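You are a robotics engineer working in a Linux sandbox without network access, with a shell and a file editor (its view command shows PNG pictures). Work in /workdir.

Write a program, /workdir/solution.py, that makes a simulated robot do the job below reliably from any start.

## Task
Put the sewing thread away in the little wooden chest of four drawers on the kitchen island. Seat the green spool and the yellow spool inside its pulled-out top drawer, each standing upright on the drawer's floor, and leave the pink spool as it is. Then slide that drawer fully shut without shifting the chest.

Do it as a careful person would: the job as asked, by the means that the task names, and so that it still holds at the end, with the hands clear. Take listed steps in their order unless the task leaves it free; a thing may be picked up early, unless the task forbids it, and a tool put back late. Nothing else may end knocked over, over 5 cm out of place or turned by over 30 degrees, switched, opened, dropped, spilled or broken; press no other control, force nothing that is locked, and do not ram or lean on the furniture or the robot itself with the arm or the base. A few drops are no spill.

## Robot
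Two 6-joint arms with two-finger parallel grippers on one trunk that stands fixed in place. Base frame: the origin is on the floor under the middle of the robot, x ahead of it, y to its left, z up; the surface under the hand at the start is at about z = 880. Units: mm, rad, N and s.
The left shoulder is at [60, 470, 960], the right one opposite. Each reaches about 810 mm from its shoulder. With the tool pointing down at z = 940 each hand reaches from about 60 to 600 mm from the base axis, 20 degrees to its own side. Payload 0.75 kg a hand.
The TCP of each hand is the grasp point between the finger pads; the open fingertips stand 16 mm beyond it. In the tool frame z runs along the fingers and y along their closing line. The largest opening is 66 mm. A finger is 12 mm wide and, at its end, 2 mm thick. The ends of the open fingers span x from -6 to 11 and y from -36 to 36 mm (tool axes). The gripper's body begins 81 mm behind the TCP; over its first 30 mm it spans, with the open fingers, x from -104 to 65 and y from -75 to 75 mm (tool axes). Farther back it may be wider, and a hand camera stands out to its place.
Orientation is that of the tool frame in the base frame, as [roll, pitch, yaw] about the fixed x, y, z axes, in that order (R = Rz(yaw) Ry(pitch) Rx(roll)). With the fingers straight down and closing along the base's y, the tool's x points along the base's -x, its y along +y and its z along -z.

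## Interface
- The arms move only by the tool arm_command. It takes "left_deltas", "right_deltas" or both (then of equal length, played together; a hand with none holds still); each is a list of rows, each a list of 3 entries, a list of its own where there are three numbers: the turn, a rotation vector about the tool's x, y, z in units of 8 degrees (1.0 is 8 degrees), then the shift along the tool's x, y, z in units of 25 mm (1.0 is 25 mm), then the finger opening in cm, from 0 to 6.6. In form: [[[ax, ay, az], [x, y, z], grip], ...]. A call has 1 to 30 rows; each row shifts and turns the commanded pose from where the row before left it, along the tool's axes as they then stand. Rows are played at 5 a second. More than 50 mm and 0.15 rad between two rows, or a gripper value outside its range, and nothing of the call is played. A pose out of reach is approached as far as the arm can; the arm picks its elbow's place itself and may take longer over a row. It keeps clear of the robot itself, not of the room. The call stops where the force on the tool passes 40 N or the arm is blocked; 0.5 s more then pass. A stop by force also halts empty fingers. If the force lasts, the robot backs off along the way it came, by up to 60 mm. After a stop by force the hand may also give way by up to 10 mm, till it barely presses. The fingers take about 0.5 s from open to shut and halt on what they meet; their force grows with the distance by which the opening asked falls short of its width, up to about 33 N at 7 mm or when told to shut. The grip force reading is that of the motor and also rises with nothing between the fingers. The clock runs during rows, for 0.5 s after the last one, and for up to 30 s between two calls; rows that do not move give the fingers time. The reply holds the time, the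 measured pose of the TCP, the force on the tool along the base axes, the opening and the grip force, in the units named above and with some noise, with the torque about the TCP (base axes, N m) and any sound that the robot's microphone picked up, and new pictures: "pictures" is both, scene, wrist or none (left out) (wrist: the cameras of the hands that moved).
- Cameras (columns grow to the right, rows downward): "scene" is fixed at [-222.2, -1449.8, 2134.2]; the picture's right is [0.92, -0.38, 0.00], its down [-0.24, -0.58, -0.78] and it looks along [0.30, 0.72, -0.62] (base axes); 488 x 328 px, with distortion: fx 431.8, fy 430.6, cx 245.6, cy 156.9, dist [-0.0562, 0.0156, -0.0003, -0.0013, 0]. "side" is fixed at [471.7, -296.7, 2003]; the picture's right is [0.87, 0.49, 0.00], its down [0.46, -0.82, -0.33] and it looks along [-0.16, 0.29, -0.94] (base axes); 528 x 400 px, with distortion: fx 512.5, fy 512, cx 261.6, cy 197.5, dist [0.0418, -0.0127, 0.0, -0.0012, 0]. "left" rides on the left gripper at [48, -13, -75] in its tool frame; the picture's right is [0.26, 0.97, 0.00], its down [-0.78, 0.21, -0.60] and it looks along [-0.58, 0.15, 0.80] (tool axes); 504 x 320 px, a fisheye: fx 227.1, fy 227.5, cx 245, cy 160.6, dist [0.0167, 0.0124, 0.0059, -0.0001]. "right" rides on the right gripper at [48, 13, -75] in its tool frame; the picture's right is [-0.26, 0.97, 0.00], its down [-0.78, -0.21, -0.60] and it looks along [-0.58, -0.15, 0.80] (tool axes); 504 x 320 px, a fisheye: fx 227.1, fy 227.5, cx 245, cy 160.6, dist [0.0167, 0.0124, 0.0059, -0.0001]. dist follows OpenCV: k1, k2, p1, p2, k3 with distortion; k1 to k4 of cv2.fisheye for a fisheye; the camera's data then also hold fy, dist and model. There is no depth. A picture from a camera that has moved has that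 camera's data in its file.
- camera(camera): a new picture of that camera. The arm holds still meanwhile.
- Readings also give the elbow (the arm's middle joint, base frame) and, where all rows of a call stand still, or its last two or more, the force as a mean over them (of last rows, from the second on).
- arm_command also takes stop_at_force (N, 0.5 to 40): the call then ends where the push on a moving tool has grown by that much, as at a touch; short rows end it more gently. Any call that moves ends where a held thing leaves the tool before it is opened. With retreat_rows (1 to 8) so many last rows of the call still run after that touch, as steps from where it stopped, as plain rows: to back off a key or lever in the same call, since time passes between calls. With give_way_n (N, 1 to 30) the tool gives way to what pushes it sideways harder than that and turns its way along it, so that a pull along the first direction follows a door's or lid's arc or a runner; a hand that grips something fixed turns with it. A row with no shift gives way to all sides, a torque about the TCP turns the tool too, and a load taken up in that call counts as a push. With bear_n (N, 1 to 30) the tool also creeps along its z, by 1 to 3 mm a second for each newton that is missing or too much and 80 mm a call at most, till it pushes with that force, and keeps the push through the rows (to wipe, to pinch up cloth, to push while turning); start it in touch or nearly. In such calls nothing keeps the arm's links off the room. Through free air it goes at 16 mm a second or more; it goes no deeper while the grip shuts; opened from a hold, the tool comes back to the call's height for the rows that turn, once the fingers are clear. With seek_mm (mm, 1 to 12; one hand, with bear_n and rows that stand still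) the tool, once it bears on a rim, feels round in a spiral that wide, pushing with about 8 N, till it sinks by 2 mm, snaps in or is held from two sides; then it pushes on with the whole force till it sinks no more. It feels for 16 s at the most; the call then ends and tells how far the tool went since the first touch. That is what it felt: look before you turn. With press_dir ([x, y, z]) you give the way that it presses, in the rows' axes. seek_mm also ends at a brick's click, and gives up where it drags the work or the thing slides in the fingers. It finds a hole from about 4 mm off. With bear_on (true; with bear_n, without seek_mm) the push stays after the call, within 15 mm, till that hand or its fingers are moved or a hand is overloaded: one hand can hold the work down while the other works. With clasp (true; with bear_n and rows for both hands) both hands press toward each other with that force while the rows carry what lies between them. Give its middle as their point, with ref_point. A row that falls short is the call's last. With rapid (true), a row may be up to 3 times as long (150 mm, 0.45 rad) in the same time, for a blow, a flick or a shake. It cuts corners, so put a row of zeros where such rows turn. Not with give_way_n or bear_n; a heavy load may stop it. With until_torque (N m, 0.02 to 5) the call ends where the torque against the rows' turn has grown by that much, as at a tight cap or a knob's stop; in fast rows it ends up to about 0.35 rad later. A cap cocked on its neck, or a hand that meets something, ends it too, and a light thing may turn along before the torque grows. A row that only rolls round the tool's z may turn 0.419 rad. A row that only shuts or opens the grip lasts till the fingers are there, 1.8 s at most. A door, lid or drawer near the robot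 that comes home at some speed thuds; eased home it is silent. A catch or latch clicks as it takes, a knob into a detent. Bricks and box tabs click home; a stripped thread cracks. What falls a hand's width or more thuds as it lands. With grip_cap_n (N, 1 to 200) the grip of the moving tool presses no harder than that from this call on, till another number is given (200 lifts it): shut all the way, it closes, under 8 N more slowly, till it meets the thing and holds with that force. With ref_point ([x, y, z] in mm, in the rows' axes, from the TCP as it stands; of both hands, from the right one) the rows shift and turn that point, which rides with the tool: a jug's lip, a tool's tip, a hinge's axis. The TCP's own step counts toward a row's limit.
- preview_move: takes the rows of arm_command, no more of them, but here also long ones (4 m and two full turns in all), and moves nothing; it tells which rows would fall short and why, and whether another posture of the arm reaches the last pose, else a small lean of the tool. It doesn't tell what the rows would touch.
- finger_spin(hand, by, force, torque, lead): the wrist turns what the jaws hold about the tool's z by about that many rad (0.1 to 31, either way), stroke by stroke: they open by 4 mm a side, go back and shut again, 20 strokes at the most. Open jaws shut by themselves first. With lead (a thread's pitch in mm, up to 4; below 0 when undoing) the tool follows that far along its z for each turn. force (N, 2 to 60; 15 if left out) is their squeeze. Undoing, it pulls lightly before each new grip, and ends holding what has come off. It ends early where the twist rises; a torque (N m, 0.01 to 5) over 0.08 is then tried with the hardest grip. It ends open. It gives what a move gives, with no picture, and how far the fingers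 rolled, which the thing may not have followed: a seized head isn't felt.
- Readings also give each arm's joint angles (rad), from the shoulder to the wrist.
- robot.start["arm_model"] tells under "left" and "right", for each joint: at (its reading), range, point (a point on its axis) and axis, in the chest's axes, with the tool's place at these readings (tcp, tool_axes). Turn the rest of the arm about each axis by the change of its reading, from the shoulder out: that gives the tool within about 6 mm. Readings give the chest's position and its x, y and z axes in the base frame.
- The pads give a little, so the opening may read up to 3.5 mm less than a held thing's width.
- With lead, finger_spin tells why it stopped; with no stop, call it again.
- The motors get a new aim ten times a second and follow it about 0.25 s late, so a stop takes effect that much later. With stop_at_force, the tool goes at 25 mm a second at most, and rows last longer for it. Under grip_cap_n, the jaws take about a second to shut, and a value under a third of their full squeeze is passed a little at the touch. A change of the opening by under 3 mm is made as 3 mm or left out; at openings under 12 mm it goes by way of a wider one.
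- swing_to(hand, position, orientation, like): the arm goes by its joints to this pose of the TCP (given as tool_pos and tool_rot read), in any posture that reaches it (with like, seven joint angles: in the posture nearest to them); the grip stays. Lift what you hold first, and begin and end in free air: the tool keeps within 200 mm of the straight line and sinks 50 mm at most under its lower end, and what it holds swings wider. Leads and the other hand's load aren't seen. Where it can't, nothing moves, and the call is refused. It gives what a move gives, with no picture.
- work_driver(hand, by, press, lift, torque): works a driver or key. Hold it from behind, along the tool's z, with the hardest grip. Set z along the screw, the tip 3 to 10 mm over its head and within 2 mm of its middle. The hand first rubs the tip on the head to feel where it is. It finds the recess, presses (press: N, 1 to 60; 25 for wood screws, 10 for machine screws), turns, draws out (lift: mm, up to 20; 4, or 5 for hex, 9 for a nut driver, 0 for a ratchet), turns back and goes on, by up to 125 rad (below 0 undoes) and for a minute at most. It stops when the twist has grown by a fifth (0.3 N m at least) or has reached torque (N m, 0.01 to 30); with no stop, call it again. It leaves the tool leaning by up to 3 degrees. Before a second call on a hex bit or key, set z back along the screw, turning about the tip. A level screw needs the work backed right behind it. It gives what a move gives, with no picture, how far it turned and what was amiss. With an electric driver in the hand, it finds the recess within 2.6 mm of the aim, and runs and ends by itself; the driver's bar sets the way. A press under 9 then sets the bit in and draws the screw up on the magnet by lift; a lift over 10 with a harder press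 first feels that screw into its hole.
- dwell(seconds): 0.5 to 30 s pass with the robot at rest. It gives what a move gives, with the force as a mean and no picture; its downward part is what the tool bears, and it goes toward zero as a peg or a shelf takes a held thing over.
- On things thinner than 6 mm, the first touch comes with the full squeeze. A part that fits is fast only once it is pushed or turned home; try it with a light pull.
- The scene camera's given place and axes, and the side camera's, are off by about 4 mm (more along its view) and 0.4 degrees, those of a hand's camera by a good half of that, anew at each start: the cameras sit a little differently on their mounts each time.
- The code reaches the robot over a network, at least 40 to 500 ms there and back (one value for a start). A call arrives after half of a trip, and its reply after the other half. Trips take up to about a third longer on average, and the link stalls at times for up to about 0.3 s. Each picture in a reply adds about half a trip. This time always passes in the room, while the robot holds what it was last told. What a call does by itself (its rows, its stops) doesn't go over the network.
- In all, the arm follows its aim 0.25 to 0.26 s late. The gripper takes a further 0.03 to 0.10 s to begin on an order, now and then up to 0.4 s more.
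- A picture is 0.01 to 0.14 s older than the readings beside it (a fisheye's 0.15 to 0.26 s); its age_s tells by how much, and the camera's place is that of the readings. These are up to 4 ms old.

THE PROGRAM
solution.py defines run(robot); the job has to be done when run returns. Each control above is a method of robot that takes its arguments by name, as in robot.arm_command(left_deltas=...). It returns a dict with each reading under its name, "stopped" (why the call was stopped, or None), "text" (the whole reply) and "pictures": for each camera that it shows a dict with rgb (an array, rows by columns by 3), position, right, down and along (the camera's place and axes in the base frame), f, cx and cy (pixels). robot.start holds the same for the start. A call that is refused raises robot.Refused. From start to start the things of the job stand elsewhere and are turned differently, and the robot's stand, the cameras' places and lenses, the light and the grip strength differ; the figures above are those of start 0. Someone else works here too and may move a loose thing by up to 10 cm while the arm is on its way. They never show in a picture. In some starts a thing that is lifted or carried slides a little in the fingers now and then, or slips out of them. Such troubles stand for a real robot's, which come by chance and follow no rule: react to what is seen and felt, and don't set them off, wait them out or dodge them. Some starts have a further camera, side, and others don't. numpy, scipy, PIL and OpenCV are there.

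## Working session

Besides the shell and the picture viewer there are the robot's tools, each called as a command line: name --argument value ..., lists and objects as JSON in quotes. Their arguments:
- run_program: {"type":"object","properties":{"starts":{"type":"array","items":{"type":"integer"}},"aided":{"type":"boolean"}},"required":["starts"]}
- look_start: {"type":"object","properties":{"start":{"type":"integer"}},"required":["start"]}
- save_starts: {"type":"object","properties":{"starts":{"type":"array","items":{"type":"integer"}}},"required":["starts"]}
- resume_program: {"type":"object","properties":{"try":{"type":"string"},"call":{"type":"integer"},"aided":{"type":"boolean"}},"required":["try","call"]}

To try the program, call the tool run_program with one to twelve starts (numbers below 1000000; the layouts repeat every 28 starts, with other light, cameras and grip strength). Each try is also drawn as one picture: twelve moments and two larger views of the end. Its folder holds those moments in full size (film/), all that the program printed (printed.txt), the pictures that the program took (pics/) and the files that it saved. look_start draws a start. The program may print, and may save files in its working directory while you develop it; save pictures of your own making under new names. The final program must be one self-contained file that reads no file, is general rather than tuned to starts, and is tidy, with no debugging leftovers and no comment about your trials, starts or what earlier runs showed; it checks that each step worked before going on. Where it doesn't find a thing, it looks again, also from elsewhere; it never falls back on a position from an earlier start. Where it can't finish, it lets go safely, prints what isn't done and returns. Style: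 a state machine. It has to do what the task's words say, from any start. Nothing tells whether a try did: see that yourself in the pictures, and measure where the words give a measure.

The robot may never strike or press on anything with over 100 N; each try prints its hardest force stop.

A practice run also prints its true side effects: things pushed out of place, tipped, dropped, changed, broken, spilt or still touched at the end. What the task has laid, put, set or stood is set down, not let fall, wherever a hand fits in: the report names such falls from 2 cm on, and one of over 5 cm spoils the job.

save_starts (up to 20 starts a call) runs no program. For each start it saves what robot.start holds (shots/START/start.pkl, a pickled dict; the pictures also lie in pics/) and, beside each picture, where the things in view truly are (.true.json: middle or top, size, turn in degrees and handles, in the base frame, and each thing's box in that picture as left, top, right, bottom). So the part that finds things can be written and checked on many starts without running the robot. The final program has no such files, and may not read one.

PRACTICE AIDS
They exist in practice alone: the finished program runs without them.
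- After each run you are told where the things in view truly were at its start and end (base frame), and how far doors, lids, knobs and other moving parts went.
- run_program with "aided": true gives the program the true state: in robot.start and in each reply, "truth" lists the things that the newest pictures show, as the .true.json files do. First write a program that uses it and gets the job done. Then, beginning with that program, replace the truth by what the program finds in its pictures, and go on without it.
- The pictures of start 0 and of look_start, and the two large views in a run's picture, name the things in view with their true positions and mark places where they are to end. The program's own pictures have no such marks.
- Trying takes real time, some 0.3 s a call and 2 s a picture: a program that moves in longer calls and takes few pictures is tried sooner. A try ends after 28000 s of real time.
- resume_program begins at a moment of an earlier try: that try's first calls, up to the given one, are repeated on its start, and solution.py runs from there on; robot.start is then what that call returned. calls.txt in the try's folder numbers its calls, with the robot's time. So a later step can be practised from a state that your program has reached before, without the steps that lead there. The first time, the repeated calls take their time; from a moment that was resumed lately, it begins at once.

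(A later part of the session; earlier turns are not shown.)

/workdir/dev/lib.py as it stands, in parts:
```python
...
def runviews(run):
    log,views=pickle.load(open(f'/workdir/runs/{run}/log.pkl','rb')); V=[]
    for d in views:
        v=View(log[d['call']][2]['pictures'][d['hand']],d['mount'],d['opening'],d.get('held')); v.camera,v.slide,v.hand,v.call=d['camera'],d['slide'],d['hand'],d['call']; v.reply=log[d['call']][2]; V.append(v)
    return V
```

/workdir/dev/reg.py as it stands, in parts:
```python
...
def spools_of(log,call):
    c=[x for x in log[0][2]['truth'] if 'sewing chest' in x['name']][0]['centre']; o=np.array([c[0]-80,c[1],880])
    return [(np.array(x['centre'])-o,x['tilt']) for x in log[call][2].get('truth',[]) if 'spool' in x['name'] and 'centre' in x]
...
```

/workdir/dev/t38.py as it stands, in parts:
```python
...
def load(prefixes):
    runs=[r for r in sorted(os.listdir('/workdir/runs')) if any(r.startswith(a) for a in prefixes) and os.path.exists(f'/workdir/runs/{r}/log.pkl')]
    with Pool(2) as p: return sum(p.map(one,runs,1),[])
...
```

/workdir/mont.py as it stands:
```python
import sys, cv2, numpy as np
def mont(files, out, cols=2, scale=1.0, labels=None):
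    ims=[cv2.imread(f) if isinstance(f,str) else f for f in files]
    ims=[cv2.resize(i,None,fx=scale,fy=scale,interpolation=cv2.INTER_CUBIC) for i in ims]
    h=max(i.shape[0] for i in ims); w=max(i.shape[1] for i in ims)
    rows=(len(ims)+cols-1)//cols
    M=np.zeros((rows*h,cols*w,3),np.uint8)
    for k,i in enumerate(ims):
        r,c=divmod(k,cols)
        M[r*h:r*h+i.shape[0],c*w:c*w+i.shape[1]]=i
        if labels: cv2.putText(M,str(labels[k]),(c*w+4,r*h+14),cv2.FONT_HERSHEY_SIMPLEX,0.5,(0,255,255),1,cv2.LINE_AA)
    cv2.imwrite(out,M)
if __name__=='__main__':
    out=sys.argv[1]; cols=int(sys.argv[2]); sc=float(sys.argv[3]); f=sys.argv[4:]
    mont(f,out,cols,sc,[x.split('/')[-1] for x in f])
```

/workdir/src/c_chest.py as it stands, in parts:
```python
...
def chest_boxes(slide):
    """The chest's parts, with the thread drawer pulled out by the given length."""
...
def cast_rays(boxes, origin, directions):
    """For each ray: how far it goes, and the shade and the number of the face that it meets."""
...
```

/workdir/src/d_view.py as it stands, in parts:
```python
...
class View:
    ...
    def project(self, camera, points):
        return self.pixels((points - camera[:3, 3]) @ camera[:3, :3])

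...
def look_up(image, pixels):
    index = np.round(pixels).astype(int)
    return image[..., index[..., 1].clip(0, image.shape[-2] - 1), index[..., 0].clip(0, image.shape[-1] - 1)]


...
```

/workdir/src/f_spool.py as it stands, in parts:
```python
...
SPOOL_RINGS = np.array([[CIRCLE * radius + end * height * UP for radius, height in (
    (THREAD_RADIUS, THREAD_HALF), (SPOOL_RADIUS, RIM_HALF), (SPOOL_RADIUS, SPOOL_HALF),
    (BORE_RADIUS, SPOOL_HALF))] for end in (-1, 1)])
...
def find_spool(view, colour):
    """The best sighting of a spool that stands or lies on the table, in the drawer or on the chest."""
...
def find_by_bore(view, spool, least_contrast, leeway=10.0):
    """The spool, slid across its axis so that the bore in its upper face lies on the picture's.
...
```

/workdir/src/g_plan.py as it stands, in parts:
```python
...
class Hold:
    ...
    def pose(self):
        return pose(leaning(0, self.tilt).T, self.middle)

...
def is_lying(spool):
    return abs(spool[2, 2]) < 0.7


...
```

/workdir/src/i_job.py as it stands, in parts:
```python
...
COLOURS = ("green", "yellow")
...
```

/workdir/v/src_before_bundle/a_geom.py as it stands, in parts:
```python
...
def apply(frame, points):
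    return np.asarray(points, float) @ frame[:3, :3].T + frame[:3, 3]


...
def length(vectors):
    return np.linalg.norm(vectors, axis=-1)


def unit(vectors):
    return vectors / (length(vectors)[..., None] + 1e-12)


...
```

run_program --starts '[4017,4018,4019,4020,4021]' --aided true

```text
start 4017: the program ran to its end; ended at 186 s after 112 calls; force stops 0; side effects: none; picture: runs/019_start4017/film.png
truly, at the start (base frame, mm): thread spool middle [341.0, -86.0, 901.0], turned -124.0 degrees; thread drawer top [381.0, 50.0, 959.0], turned -90.0 degrees; thread spool middle [400.0, 266.0, 901.0], turned -152.0 degrees; thread drawer middle [357.0, 50.0, 976.0], slid to 112.0 (shut 0.0, open 112.0); thread spool middle [421.0, 58.0, 981.0], turned 180.0 degrees; buttons drawer middle [469.0, -50.0, 976.0], slid to 0.0 (shut 0.0, open 112.0); button middle [493.0, -50.0, 962.0], turned -180.0 degrees; coins drawer middle [469.0, -50.0, 911.0], slid to 0.0 (shut 0.0, open 112.0); little sewing chest middle [500.0, 0.0, 953.0], turned -90.0 degrees; pegs drawer middle [469.0, 50.0, 911.0], slid to 0.0 (shut 0.0, open 112.0); ice dish middle [400.0, 400.0, 898.0], turned 90.0 degrees; seasoning top drawer middle [388.0, 220.0, 729.0], slid to 0.0 (shut 0.0, open 276.0); tableware top drawer middle [390.0, -220.0, 748.0], slid to 0.0 (shut 0.0, open 276.0); mandarin half middle [680.0, 188.0, 902.0], turned 90.0 degrees; yuzu half middle [680.0, 132.0, 902.0], turned 90.0 degrees; white radish piece middle [400.0, 550.0, 930.0], turned 90.0 degrees
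truly, at the end (base frame, mm): thread spool middle [486.0, 57.0, 981.0], turned -104.0 degrees; thread spool middle [445.0, 50.0, 981.0], turned -121.0 degrees; thread drawer middle [469.0, 50.0, 976.0], slid to -0.0 (shut 0.0, open 112.0); ice dish middle [400.0, 400.0, 898.0], turned 90.0 degrees; white radish piece middle [400.0, 550.0, 930.0], turned 90.0 degrees; vacuum pump middle [388.0, 700.0, 1039.0], slid to -0.0 (shut 0.0, open 34.0); buttons drawer middle [469.0, -50.0, 976.0], slid to 0.0 (shut 0.0, open 112.0); vacuum keeper lid middle [403.0, 700.0, 975.0], turned to -0.0 degrees (shut 0.0, open 100.0); tableware top drawer middle [390.0, -220.0, 748.0], slid to 0.0 (shut 0.0, open 276.0); coins drawer middle [469.0, -50.0, 911.0], slid to 0.0 (shut 0.0, open 112.0); pegs drawer middle [469.0, 50.0, 911.0], slid to 0.0 (shut 0.0, open 112.0); thread spool middle [534.0, 58.0, 981.0], turned 180.0 degrees
truly, parts that move: thread drawer slides from 0 (shut) to 112 (open) mm: 112 at the start, -0 to 112 on the way, -0 at the end; buttons drawer slides from 0 (shut) to 112 (open) mm: 0 at the start, 0 to 0 on the way, 0 at the end; coins drawer slides from 0 (shut) to 112 (open) mm: 0 at the start, 0 to 0 on the way, 0 at the end; pegs drawer slides from 0 (shut) to 112 (open) mm: 0 at the start, 0 to 0 on the way, 0 at the end; seasoning top drawer slides from 0 (shut) to 276 (open) mm: 0 at the start, 0 to 0 on the way, 0 at the end; tableware top drawer slides from 0 (shut) to 276 (open) mm: 0 at the start, 0 to 0 on the way, 0 at the end; vacuum pump slides from 0 (shut) to 34 (open) mm: -0 at the start, -0 to -0 on the way, -0 at the end; vacuum keeper lid turns from 0 (shut) to 100 (open) degrees: -0 at the start, -0 to -0 on the way, -0 at the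 end
Stopped in 'carry': slipped
Done: both spools stand in the drawer, and it is shut.
surv reac gras carr reco sear reac gras carr set_ rele veri reac gras carr set_ rele veri insp meet push ease ease ease with fini

start 4018: the program ran to its end; ended at 295 s after 166 calls; force stops 0; side effects: thread spool tipped; picture: runs/019_start4018/film.png
truly, at the start (base frame, mm): thread spool middle [344.0, -367.0, 901.0], turned -130.0 degrees; thread drawer top [381.0, 0.0, 959.0], turned -90.0 degrees; thread spool middle [386.0, 196.0, 901.0], turned -116.0 degrees; thread drawer middle [357.0, 0.0, 976.0], slid to 112.0 (shut 0.0, open 112.0); thread spool middle [421.0, 8.0, 981.0], turned -180.0 degrees; buttons drawer middle [469.0, -100.0, 976.0], slid to 0.0 (shut 0.0, open 112.0); coins drawer middle [469.0, -100.0, 911.0], slid to 0.0 (shut 0.0, open 112.0); pegs drawer middle [469.0, 0.0, 911.0], slid to 0.0 (shut 0.0, open 112.0); little sewing chest middle [500.0, -50.0, 953.0], turned -90.0 degrees; ice dish middle [400.0, 350.0, 898.0], turned 90.0 degrees; seasoning top drawer middle [388.0, 170.0, 729.0], slid to 0.0 (shut 0.0, open 276.0); tableware top drawer middle [390.0, -270.0, 748.0], slid to 0.0 (shut 0.0, open 276.0); noodle bowl middle [645.0, -250.0, 921.0], turned 90.0 degrees; lettuce heart middle [644.0, -227.0, 898.0], turned 83.0 degrees; lettuce heart middle [644.0, -262.0, 899.0], turned 89.0 degrees; yuzu half middle [680.0, 82.0, 902.0], turned 90.0 degrees
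truly, at the end (base frame, mm): thread spool middle [484.0, 7.0, 981.0], turned -91.0 degrees; thread spool middle [447.0, 1.0, 981.0], turned -76.0 degrees; thread drawer middle [469.0, 0.0, 976.0], slid to 0.0 (shut 0.0, open 112.0); ice dish middle [400.0, 350.0, 898.0], turned 90.0 degrees; white radish piece middle [400.0, 500.0, 930.0], turned 90.0 degrees; vacuum pump middle [388.0, 650.0, 1039.0], slid to -0.0 (shut 0.0, open 34.0); buttons drawer middle [469.0, -100.0, 976.0], slid to 0.0 (shut 0.0, open 112.0); vacuum keeper lid middle [402.0, 650.0, 975.0], turned to -0.0 degrees (shut 0.0, open 100.0); tableware top drawer middle [390.0, -270.0, 748.0], slid to 0.0 (shut 0.0, open 276.0); coins drawer middle [469.0, -100.0, 911.0], slid to 0.0 (shut 0.0, open 112.0); pegs drawer middle [469.0, 0.0, 911.0], slid to 0.0 (shut 0.0, open 112.0)
truly, parts that move: thread drawer slides from 0 (shut) to 112 (open) mm: 112 at the start, -0 to 112 on the way, 0 at the end; buttons drawer slides from 0 (shut) to 112 (open) mm: 0 at the start, 0 to 0 on the way, 0 at the end; coins drawer slides from 0 (shut) to 112 (open) mm: 0 at the start, 0 to 0 on the way, 0 at the end; pegs drawer slides from 0 (shut) to 112 (open) mm: 0 at the start, 0 to 0 on the way, 0 at the end; seasoning top drawer slides from 0 (shut) to 276 (open) mm: 0 at the start, 0 to 0 on the way, 0 at the end; tableware top drawer slides from 0 (shut) to 276 (open) mm: 0 at the start, 0 to 0 on the way, 0 at the end; vacuum pump slides from 0 (shut) to 34 (open) mm: -0 at the start, -0 to -0 on the way, -0 at the end; vacuum keeper lid turns from 0 (shut) to 100 (open) degrees: -0 at the start, -0 to -0 on the way, -0 at the end
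Stopped in 'carry': slipped
Done: both spools stand in the drawer, and it is shut.
surv reac gras carr reco sear reac gras carr set_ carr set_ carr set_ rele veri reac gras carr set_ carr set_ carr set_ rele veri reac gras carr set_ rele veri insp meet push ease ease ease with fini

start 4019: the program ran to its end; ended at 225 s after 123 calls; force stops 0; side effects: none; picture: runs/019_start4019/film.png
truly, at the start (base frame, mm): thread spool middle [320.0, -183.0, 901.0], turned 144.0 degrees; thread spool middle [368.0, 233.0, 901.0], turned -35.0 degrees; thread drawer middle [357.0, 100.0, 976.0], slid to 112.0 (shut 0.0, open 112.0); buttons drawer middle [469.0, 0.0, 976.0], slid to 0.0 (shut 0.0, open 112.0); thread spool middle [421.0, 108.0, 981.0], turned 180.0 degrees; button middle [493.0, 0.0, 962.0], turned 180.0 degrees; coins drawer middle [469.0, 0.0, 911.0], slid to 0.0 (shut 0.0, open 112.0); little sewing chest middle [500.0, 50.0, 953.0], turned -90.0 degrees; pegs drawer middle [469.0, 100.0, 911.0], slid to 0.0 (shut 0.0, open 112.0); ice dish middle [400.0, 450.0, 898.0], turned 90.0 degrees; tableware top drawer middle [390.0, -170.0, 748.0], slid to 0.0 (shut 0.0, open 276.0); noodle bowl middle [645.0, -150.0, 921.0], turned 90.0 degrees; lettuce heart middle [644.0, -162.0, 899.0], turned 89.0 degrees; seasoning top drawer middle [388.0, 270.0, 729.0], slid to 0.0 (shut 0.0, open 276.0)
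truly, at the end (base frame, mm): thread spool middle [484.0, 99.0, 981.0], turned -133.0 degrees; thread drawer top [494.0, 100.0, 959.0], turned -90.0 degrees; thread spool middle [448.0, 100.0, 981.0], turned -105.0 degrees; thread drawer middle [470.0, 100.0, 976.0], slid to 0.0 (shut 0.0, open 112.0); ice dish middle [400.0, 450.0, 898.0], turned 90.0 degrees; white radish piece middle [400.0, 600.0, 930.0], turned 90.0 degrees; vacuum pump middle [388.0, 750.0, 1039.0], slid to -0.0 (shut 0.0, open 34.0); buttons drawer middle [469.0, 0.0, 976.0], slid to 0.0 (shut 0.0, open 112.0); vacuum keeper lid middle [403.0, 750.0, 975.0], turned to -0.0 degrees (shut 0.0, open 100.0); tableware top drawer middle [390.0, -170.0, 748.0], slid to 0.0 (shut 0.0, open 276.0); coins drawer middle [469.0, 0.0, 911.0], slid to 0.0 (shut 0.0, open 112.0); pegs drawer middle [470.0, 100.0, 911.0], slid to 0.0 (shut 0.0, open 112.0); thread spool middle [534.0, 108.0, 981.0], turned 180.0 degrees
truly, parts that move: thread drawer slides from 0 (shut) to 112 (open) mm: 112 at the start, -0 to 112 on the way, 0 at the end; buttons drawer slides from 0 (shut) to 112 (open) mm: 0 at the start, 0 to 0 on the way, 0 at the end; coins drawer slides from 0 (shut) to 112 (open) mm: 0 at the start, 0 to 0 on the way, 0 at the end; pegs drawer slides from 0 (shut) to 112 (open) mm: 0 at the start, 0 to 0 on the way, 0 at the end; tableware top drawer slides from 0 (shut) to 276 (open) mm: 0 at the start, 0 to 0 on the way, 0 at the end; seasoning top drawer slides from 0 (shut) to 276 (open) mm: 0 at the start, 0 to 0 on the way, 0 at the end; tableware second drawer slides from 0 (shut) to 276 (open) mm: 0 at the start, 0 to 0 on the way, 0 at the end; vacuum pump slides from 0 (shut) to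 34 (open) mm: -0 at the start, -0 to -0 on the way, -0 at the end
Stopped in 'carry': slipped
Done: both spools stand in the drawer, and it is shut.
surv reac gras carr reco carr set_ rele veri reac gras carr set_ rele veri reac miss sear reac gras carr set_ rele veri insp meet push ease ease ease with fini

start 4020: the program ran to its end; ended at 321 s after 181 calls; force stops 0; side effects: thread spool tipped; picture: runs/019_start4020/film.png
truly, at the start (base frame, mm): thread spool middle [449.0, -308.0, 901.0], turned 140.0 degrees; thread drawer top [381.0, 0.0, 959.0], turned -90.0 degrees; thread spool middle [324.0, 46.0, 901.0], turned -1.0 degrees; thread drawer middle [357.0, 0.0, 976.0], slid to 112.0 (shut 0.0, open 112.0); thread spool middle [421.0, 8.0, 981.0], turned -180.0 degrees; buttons drawer middle [469.0, -100.0, 976.0], slid to 0.0 (shut 0.0, open 112.0); coins drawer middle [469.0, -100.0, 911.0], slid to 0.0 (shut 0.0, open 112.0); pegs drawer middle [469.0, 0.0, 911.0], slid to 0.0 (shut 0.0, open 112.0); little sewing chest middle [500.0, -50.0, 953.0], turned -90.0 degrees; ice dish middle [400.0, 350.0, 898.0], turned 90.0 degrees; seasoning top drawer middle [388.0, 170.0, 729.0], slid to 0.0 (shut 0.0, open 276.0); tableware top drawer middle [390.0, -270.0, 748.0], slid to 0.0 (shut 0.0, open 276.0); lettuce heart middle [644.0, -227.0, 898.0], turned 83.0 degrees; noodle bowl middle [645.0, -250.0, 921.0], turned 90.0 degrees; lettuce heart middle [644.0, -262.0, 899.0], turned 89.0 degrees; yuzu half middle [680.0, 82.0, 902.0], turned 90.0 degrees
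truly, at the end (base frame, mm): thread spool middle [485.0, 4.0, 981.0], turned 169.0 degrees; thread spool middle [447.0, 4.0, 981.0], turned -163.0 degrees; thread drawer middle [469.0, 0.0, 976.0], slid to 0.0 (shut 0.0, open 112.0); ice dish middle [402.0, 359.0, 898.0], turned 96.0 degrees; white radish piece middle [400.0, 500.0, 930.0], turned 90.0 degrees; vacuum pump middle [388.0, 650.0, 1039.0], slid to -0.0 (shut 0.0, open 34.0); buttons drawer middle [469.0, -100.0, 976.0], slid to 0.0 (shut 0.0, open 112.0); vacuum keeper lid middle [402.0, 650.0, 975.0], turned to -0.0 degrees (shut 0.0, open 100.0); tableware top drawer middle [390.0, -270.0, 748.0], slid to 0.0 (shut 0.0, open 276.0); coins drawer middle [469.0, -100.0, 911.0], slid to 0.0 (shut 0.0, open 112.0); pegs drawer middle [469.0, 0.0, 911.0], slid to 0.0 (shut 0.0, open 112.0); release valve button middle [424.0, 672.0, 981.0], slid to -0.0 (shut 0.0, open 3.0); thread spool middle [533.0, 8.0, 981.0], turned 180.0 degrees
truly, parts that move: thread drawer slides from 0 (shut) to 112 (open) mm: 112 at the start, -0 to 112 on the way, 0 at the end; buttons drawer slides from 0 (shut) to 112 (open) mm: 0 at the start, 0 to 0 on the way, 0 at the end; coins drawer slides from 0 (shut) to 112 (open) mm: 0 at the start, 0 to 0 on the way, 0 at the end; pegs drawer slides from 0 (shut) to 112 (open) mm: 0 at the start, 0 to 0 on the way, 0 at the end; seasoning top drawer slides from 0 (shut) to 276 (open) mm: 0 at the start, 0 to 0 on the way, 0 at the end; tableware top drawer slides from 0 (shut) to 276 (open) mm: 0 at the start, 0 to 0 on the way, 0 at the end; tableware second drawer slides from 0 (shut) to 276 (open) mm: 0 at the start, 0 to 0 on the way, 0 at the end; vacuum pump slides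 from 0 (shut) to 34 (open) mm: -0 at the start, -0 to -0 on the way, -0 at the end
Stopped in 'set_down': slipped
Done: both spools stand in the drawer, and it is shut.
surv reac reac gras carr set_ rele veri sear reac gras carr set_ reco sear reac reac gras carr set_ rele veri reac gras carr set_ carr set_ carr set_ rele veri sear insp sear insp sear insp meet push ease ease ease with fini

start 4021: the program ran to its end; ended at 193 s after 112 calls; force stops 0; side effects: none; picture: runs/019_start4021/film.png
truly, at the start (base frame, mm): thread spool middle [340.0, -330.0, 901.0], turned 32.0 degrees; thread drawer top [381.0, 0.0, 959.0], turned -90.0 degrees; thread spool middle [394.0, 121.0, 901.0], turned -175.0 degrees; thread drawer middle [357.0, 0.0, 976.0], slid to 112.0 (shut 0.0, open 112.0); thread spool middle [421.0, 8.0, 981.0], turned 180.0 degrees; buttons drawer middle [469.0, -100.0, 976.0], slid to 0.0 (shut 0.0, open 112.0); coins drawer middle [469.0, -100.0, 911.0], slid to 0.0 (shut 0.0, open 112.0); little sewing chest middle [500.0, -50.0, 953.0], turned -90.0 degrees; pegs drawer middle [469.0, 0.0, 911.0], slid to 0.0 (shut 0.0, open 112.0); ice dish middle [400.0, 350.0, 898.0], turned 90.0 degrees; tableware top drawer middle [390.0, -270.0, 748.0], slid to 0.0 (shut 0.0, open 276.0); noodle bowl middle [645.0, -250.0, 921.0], turned 90.0 degrees; lettuce heart middle [644.0, -227.0, 898.0], turned 83.0 degrees; seasoning top drawer middle [388.0, 170.0, 729.0], slid to 0.0 (shut 0.0, open 276.0); lettuce heart middle [644.0, -262.0, 899.0], turned 89.0 degrees; yuzu half middle [680.0, 82.0, 902.0], turned 90.0 degrees
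truly, at the end (base frame, mm): thread spool middle [484.0, 7.0, 981.0], turned 52.0 degrees; thread spool middle [450.0, 2.0, 981.0], turned 41.0 degrees; thread drawer middle [469.0, 0.0, 976.0], slid to 0.0 (shut 0.0, open 112.0); ice dish middle [400.0, 350.0, 898.0], turned 90.0 degrees; white radish piece middle [400.0, 500.0, 930.0], turned 90.0 degrees; vacuum pump middle [388.0, 650.0, 1039.0], slid to -0.0 (shut 0.0, open 34.0); buttons drawer middle [469.0, -100.0, 976.0], slid to 0.0 (shut 0.0, open 112.0); vacuum keeper lid middle [403.0, 650.0, 975.0], turned to -0.0 degrees (shut 0.0, open 100.0); tableware top drawer middle [390.0, -270.0, 748.0], slid to 0.0 (shut 0.0, open 276.0); coins drawer middle [469.0, -100.0, 911.0], slid to 0.0 (shut 0.0, open 112.0); pegs drawer middle [469.0, 0.0, 911.0], slid to 0.0 (shut 0.0, open 112.0); release valve button middle [424.0, 672.0, 981.0], slid to -0.0 (shut 0.0, open 3.0)
truly, parts that move: thread drawer slides from 0 (shut) to 112 (open) mm: 112 at the start, -0 to 112 on the way, 0 at the end; buttons drawer slides from 0 (shut) to 112 (open) mm: 0 at the start, 0 to 0 on the way, 0 at the end; coins drawer slides from 0 (shut) to 112 (open) mm: 0 at the start, 0 to 0 on the way, 0 at the end; pegs drawer slides from 0 (shut) to 112 (open) mm: 0 at the start, 0 to 0 on the way, 0 at the end; tableware top drawer slides from 0 (shut) to 276 (open) mm: 0 at the start, 0 to 0 on the way, 0 at the end; seasoning top drawer slides from 0 (shut) to 276 (open) mm: 0 at the start, 0 to 0 on the way, 0 at the end; tableware second drawer slides from 0 (shut) to 276 (open) mm: 0 at the start, 0 to 0 on the way, 0 at the end; vacuum keeper lid turns from 0 (shut) to 100 (open) degrees: -0 at the start, -0 to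 -0 on the way, -0 at the end
Stopped in 'carry': slipped
Done: both spools stand in the drawer, and it is shut.
surv reac gras carr set_ rele veri reac gras carr reco sear reac gras carr set_ rele veri insp meet push ease ease ease with fini
```

```bash
cd /workdir; python3 - <<'EOF'
import pickle
for r in ('019_start4018','019_start4020','016_start2021','016_start2019'):
    log,D=pickle.load(open(f'runs/{r}/log.pkl','rb'))
    seq=[]
    for n,k,rep in log:
        t=[(x['centre'][2],x['tilt']) for x in rep.get('truth',[]) if 'spool' in x['name'] and 'centre' in x]
        s=tuple(int(round(b/10)*10) for a,b in t)
        if len(t)>=2 and (not seq or seq[-1]!=s): seq.append(s)
    print(r,seq)
print([x for x in log[0][2]['truth'] if 'spool' in x['name']][0])
EOF
grep -v "move c" runs/019_start4020/trace.txt | sed -n '/DROPPED/,$p' | cut -c1-150 | head -120
```

```text
019_start4018 [(0, 0, 0), (90, 0, 0), (130, 0, 0), (170, 0, 0), (160, 0, 0), (180, 0, 0), (180, 10, 0), (180, 0, 0), (180, 0)]
019_start4020 [(0, 0, 0), (10, 0, 0), (0, 0, 0), (0, 90, 0), (0, 130, 0), (0, 180, 0), (0, 170, 0), (0, 180, 0), (0, 170, 0), (0, 160, 0), (0, 170, 0), (0, 180, 0), (0, 170, 0), (0, 180, 0)]
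016_start2021 [(0, 0, 0), (10, 0, 0), (90, 0, 0), (50, 0, 0), (10, 0, 0), (0, 0, 0), (0, 10, 0), (0, 0, 0), (0, 0)]
016_start2019 [(0, 0, 0), (10, 0, 0), (0, 0, 0)]
{'name': 'thread spool', 'centre': [520.0, -220.0, 901.0], 'size': [28.0, 28.0, 43.0], 'yaw': 43.0, 'tilt': 0, 'foot_top_z': [880.0, 923.0]}
DROPPED [-81.5 220.4  72. ]
== recover yellow c60
== choose yellow c64
== search yellow c64
 v21 c67 l ok 174/203 s113.2 [-48,54,101] [1,207,14]t90 [1,58,101]
     yellow [ -3.7 203.8  14. ] LYING [1. 0.] 0.85 0.26
 v22 c69 l ok 318/423 s113.2 [-48,54,101] [1,207,14]t90 [1,58,101]
     yellow [  2.4 209.6  21.6]  0.69 0.34
== choose yellow c69
== reach yellow c69
 v23 c71 l no 0/28 s113.2 [-48,54,101] [1,207,14]t90 [1,58,101]
     yellow [ -0.8 212.   13.9] LYING [-0.4  0.9] 0.85 0.25
   plan left tilt 10 h-40 room 12.0 None worth 6.9
== choose yellow c71
== reach yellow c71
 v24 c74 l no 15/29 s113.2 [-48,54,101] [1,207,14]t90 [1,58,101]
     yellow [ -0.3 207.8  13.9] LYING [-0.4  0.9] 0.85 0.25
   plan left tilt 45.0 h113 room 5.6 (-30, 260) worth -1.4
== grasp yellow c74
 v25 c81 l no 0/2 s113.2 [-48,54,101] [1,207,14]t90 [1,58,101]
     yellow [ -0.6 207.5  13.9] LYING [-0.3  0.9] 0.84 0.26
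 v26 c83 l no 0/2 s113.2 [-48,54,101] [0,206,14]t90 [1,58,101]
     held [ -2.7 207.5  12.4] t81 in tool [ 1.8 -0.   7.9] 36 0.92 0.08 op 22.2
== carry yellow c83
   place h -15 [-30.  260.   21.5] room 11.8 spare 273
== set_down yellow c87
 v27 c88 l ok 182/215 s113.2 [-48,54,101] [-29,257,186]t178 [1,58,101]
     held [-28.3 257.7 187.4] t7 in tool [ 1.4 -0.1  8.9] 38 0.92 0.09 op 21.9
 v28 c90 l ok 53/65 s113.2 [-48,54,101] [-31,262,73]t179 [1,58,101]
     held [-28.4 263.1  73.6] t8 in tool [ 1.  -0.1  9.8] 37 0.96 0.04 op 21.9
 v29 c92 l no 4/11 s113.2 [-48,54,101] [-32,258,42]t175 [1,58,101]
     held [-26.9 259.1  41.3] t4 in tool [-2.1 -0.3 10.4] 41 0.95 0.05 op 21.3
 v30 c94 l no 0/0 s113.2 [-48,54,101] [-33,258,26]t175 [1,58,101]
     held [-26.4 258.1  24. ] t3 in tool [-2.6 -0.5 12.6] 48 0.96 0.04 op 21.3
 v31 c96 l no 0/0 s113.2 [-48,54,101] [-36,260,23]t175 [1,58,101]
     held [-28.1 259.5  20.5] t1 in tool [-3.1 -0.6 13.7] 46 0.95 0.05 op 21.3
== release yellow c96
== verify yellow c98
 v32 c100 l no 9/25 s113.2 [-48,54,101] [-36,260,21]t180 [1,58,101]
     bore [-50.4  56.5 101. ] NONE
     yellow [-36.9 261.4  21.3]  0.89 0.13
== choose yellow c100
== reach yellow c100
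 v33 c102 l ok 33/42 s113.2 [-48,54,101] [-36,260,21]t180 [1,58,101]
     yellow [-38.3 261.4  21.4]  0.71 0.47
   plan left tilt 10 h-40 room 12.0 None worth 6.9
== grasp yellow c102
 v34 c106 l no 12/18 s113.2 [-48,54,101] [-36,260,21]t180 [1,58,101]
     yellow [-37.7 261.6  21.4]  0.91 0.18
 v35 c108 l no 11/17 s113.2 [-48,54,101] [-36,260,22]t180 [1,58,101]
     held [-35.9 260.1  18.4] t0 in tool [ 2.5  0.1 19.5] 10 0.95 0.13 op 23.1
== carry yellow c108
   place h 0 [-84.2  49.7 101. ] room 8.4 spare 2
== set_down yellow c111
 v36 c112 l ok 182/226 s113.1 [-48,54,101] [-84,46,193]t166 [1,58,101]
     held [-80.9  45.2 186. ] t13 in tool [ 0.6  0.2 20.6] 7 0.93 0.16 op 22.8
 v37 c114 l ok 178/215 s113.1 [-48,54,101] [-84,49,159]t171 [1,58,101]
     held [-80.   48.2 151.2] t8 in tool [-0.1  0.3 22.2] 7 0.94 0.15 op 22.8
 v38 c116 l ok 145/162 s113.1 [-48,54,101] [-87,48,125]t176 [1,58,101]
     bore [-83.9  48.  118.4] NONE
== carry yellow c116
   place h 0 [-84.1  49.7 101. ] room 7.4 spare 3
== set_down yellow c119
 v39 c120 l ok 185/225 s113.1 [-48,54,101] [-86,51,190]t167 [1,58,101]
     held [-81.5  48.  181.9] t13 in tool [-0.3  0.3 22.8] 7 0.92 0.17 op 22.8
 v40 c122 l ok 181/221 s113.1 [-48,54,101] [-88,49,163]t171 [1,58,101]
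     held [-81.5  47.8 152.6] t7 in tool [-1.1  0.4 25.1] 8 0.94 0.15 op 22.8
 v41 c124 l ok 146/166 s113.1 [-48,54,101] [-90,49,125]t175 [1,58,101]
     bore [-84.4  49.  115.2] NONE
== carry yellow c124
   place h 0 [-84.1  53.7 101. ] room 6.7 spare 5
== set_down yellow c127
 v42 c128 l ok 202/252 s113.1 [-48,54,101] [-88,53,202]t166 [1,58,101]
     held [-81.3  50.8 191.2] t12 in tool [-1.3  0.6 25.8] 8 0.91 0.16 op 22.8
 v43 c130 l ok 175/216 s113.1 [-48,54,101] [-87,52,159]t172 [1,58,101]
     held [-80.8  51.8 147.4] t6 in tool [-1.6  0.5 26.5] 8 0.94 0.15 op 22.8
 v44 c132 l ok 145/171 s113.1 [-48,54,101] [-91,52,132]t175 [1,58,101]
     bore [-85.8  51.6 121.8] NONE
 v45 c134 l ok 128/165 s113.1 [-48,54,101] [-89,54,115]t176 [1,58,101]
     bore [-83.9  53.7 104.3] NONE
 v46 c136 l ok 122/150 s113.1 [-48,54,101] [-88,54,108]t176 [1,58,101]
     bore [-83.7  54.1  96.2] NONE
== release yellow c136
== verify yellow c138
 v47 c140 l ok 188/256 s113.1 [-48,54,101] [-86,54,101]t180 [1,58,101]
     bore [-50.3  56.5 101. ] -> [ 2.  -2.9  0. ] c0.9
     bore [-83.2  54.6 101. ] NONE
== choose yellow c140
== search yellow c140
 v48 c143 l ok 369/426 s113.0 [-48,54,101] [-86,54,101]t180 [1,58,101]
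     bore [-83.2  54.6 101. ] NONE
     yellow [-88.8  54.4 100.9]  0.69 0.42
== choose yellow c143
== inspect yellow c143
 v49 c145 l ok 381/435 s113.0 [-48,54,101] [-86,54,101]t180 [1,58,101]
     bore [-50.3  56.5 101. ] -> [ 2.2 -2.9  0. ] c0.8
     bore [-83.2  54.6 101. ] NONE
     yellow [-99.1  65.2  93.5] LYING [1.  0.3] 0.81 0.29
== choose yellow c145
== search yellow c145
 v50 c147 l ok 368/437 s113.0 [-48,54,101] [-86,54,101]t180 [1,58,101]
     bore [-83.2  54.6 101. ] NONE
     yellow [-98.3  65.4  93.5] LYING [0.9 0.4] 0.83 0.27
 v51 c150 r ok 298/372 s113.1 [-48,54,101] [-86,54,101]t180 [1,58,101]
     bore [-83.2  54.6 101. ] NONE
     yellow [-87.   54.3 101. ]  0.76 0.24
== choose yellow c150
== inspect yellow c150
 v52 c153 l ok 388/439 s113.0 [-48,54,101] [-86,54,101]t180 [1,58,101]
     bore [-50.3  56.5 101. ] -> [ 2.3 -2.6  0. ] c0.8
     bore [-83.2  54.6 101. ] NONE
     yellow [-99.4  66.   93.5] LYING [1.  0.2] 0.74 0.36
== choose yellow c153
== search yellow c153
 v53 c155 l ok 346/433 s113.0 [-48,54,101] [-86,54,101]t180 [1,58,101]
     bore [-83.2  54.6 101. ] NONE
 v54 c158 r ok 292/372 s113.1 [-48,54,101] [-86,54,101]t180 [1,58,101]
     bore [-83.2  54.6 101. ] NONE
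     yellow [-87.3  53.9 101. ]  0.77 0.24
== choose yellow c158
```

```bash
cd /workdir/dev; export OMP_NUM_THREADS=1 OPENBLAS_NUM_THREADS=1; cat > t44.py <<'EOF'
from lib import *
import os
from reg import spools_of
from multiprocessing import Pool
def one(run):
    V=runviews(run); log,D=pickle.load(open(f'/workdir/runs/{run}/log.pkl','rb')); out=[]
    for i,v in enumerate(V):
        if D[i]['state'] not in('survey','search','reach','grasp','verify','inspect') or D[i]['held'] is not None or i>60: continue
        S=spools_of(log,v.call); eye=v.camera[:3,3]
        for (c,t),col in zip(S[:2] if len(S)==3 else [],COLOURS):
            if length(c-eye)>330 or 20<t<160: continue
            s=find_spool(v,col)
            if not s or is_lying(s.pose) or length(s.pose[:3,3]-c)>12: continue
            ring=apply(s.pose,SPOOL_RINGS[1,2]); top=ring.mean(0); d=length(top-eye)
            vis=look_up(v.free,v.project(v.camera,ring)).all() and (cast_rays(chest_boxes(v.slide),eye,unit(ring-eye))[0]>length(ring-eye)).all()
            b=max([0]+[k for k in(.05,.1,.15,.2,.3,.4) if find_by_bore(v,s.pose,k,4.0) is not None])
            out.append((t>90,col,bool(vis),d,(eye-top)[2]/d,b,D[i]['state'],run,i))
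    return out
runs=[r for r in sorted(os.listdir('/workdir/runs')) if r[:3] in('012','013','015','019')]
with Pool(2) as p: R=sum(p.map(one,runs,1),[])
pickle.dump(R,open('/workdir/v/bore44.pkl','wb'))
for col in COLOURS:
    for lo,hi in((0,150),(150,220),(220,340)):
        for a,b in((0,.35),(.35,.5),(.5,1)):
            Q=[r[5] for r in R if not r[0] and r[1]==col and r[2] and lo<r[3]<hi and a<r[4]<b]
            if Q: print(col,lo,a,sorted(Counter(Q).items()))
print('hidden',Counter(r[6] for r in R if not r[2]),'shown',Counter(r[6] for r in R if r[2]))
for r in R:
    if r[0]: print('DOWN',r[1],r[2],round(r[3]),round(r[4],2),*r[5:])
EOF
timeout 575 python3 t44.py
```

```text
green 0 0 [(0.15, 1), (0.2, 1), (0.4, 3)]
green 0 0.35 [(0.2, 1), (0.4, 8)]
green 0 0.5 [(0.3, 1), (0.4, 90)]
green 150 0.5 [(0.4, 29)]
green 220 0.5 [(0.2, 1), (0.3, 2), (0.4, 30)]
yellow 0 0 [(0.2, 2), (0.3, 1), (0.4, 1)]
yellow 0 0.35 [(0.3, 1), (0.4, 2)]
yellow 0 0.5 [(0.2, 2), (0.3, 3), (0.4, 60)]
yellow 150 0 [(0.2, 1)]
yellow 150 0.35 [(0.2, 1), (0.3, 1)]
yellow 150 0.5 [(0.4, 3)]
yellow 220 0.35 [(0, 2), (0.05, 1), (0.1, 6), (0.15, 7), (0.2, 3)]
yellow 220 0.5 [(0.2, 1), (0.3, 7), (0.4, 7)]
hidden Counter({'inspect': 16, 'reach': 5, 'search': 4, 'verify': 4, 'survey': 3, 'grasp': 2}) shown Counter({'reach': 66, 'grasp': 63, 'verify': 57, 'survey': 39, 'search': 34, 'inspect': 30})
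DOWN green True 96 0.5 0 verify 019_start4018 23
DOWN green True 122 0.77 0 reach 019_start4018 24
DOWN green True 91 0.52 0 grasp 019_start4018 25
DOWN green True 122 0.77 0 verify 019_start4018 39
DOWN green True 162 0.75 0 inspect 019_start4018 49
DOWN yellow True 100 0.46 0 verify 019_start4020 32
DOWN yellow True 124 0.9 0 reach 019_start4020 33
DOWN yellow True 83 0.72 0 grasp 019_start4020 34
DOWN yellow True 142 0.82 0 search 019_start4020 48
DOWN yellow False 200 0.64 0 search 019_start4020 51
DOWN yellow False 199 0.64 0 search 019_start4020 54
DOWN yellow True 148 0.81 0 inspect 019_start4020 55
```

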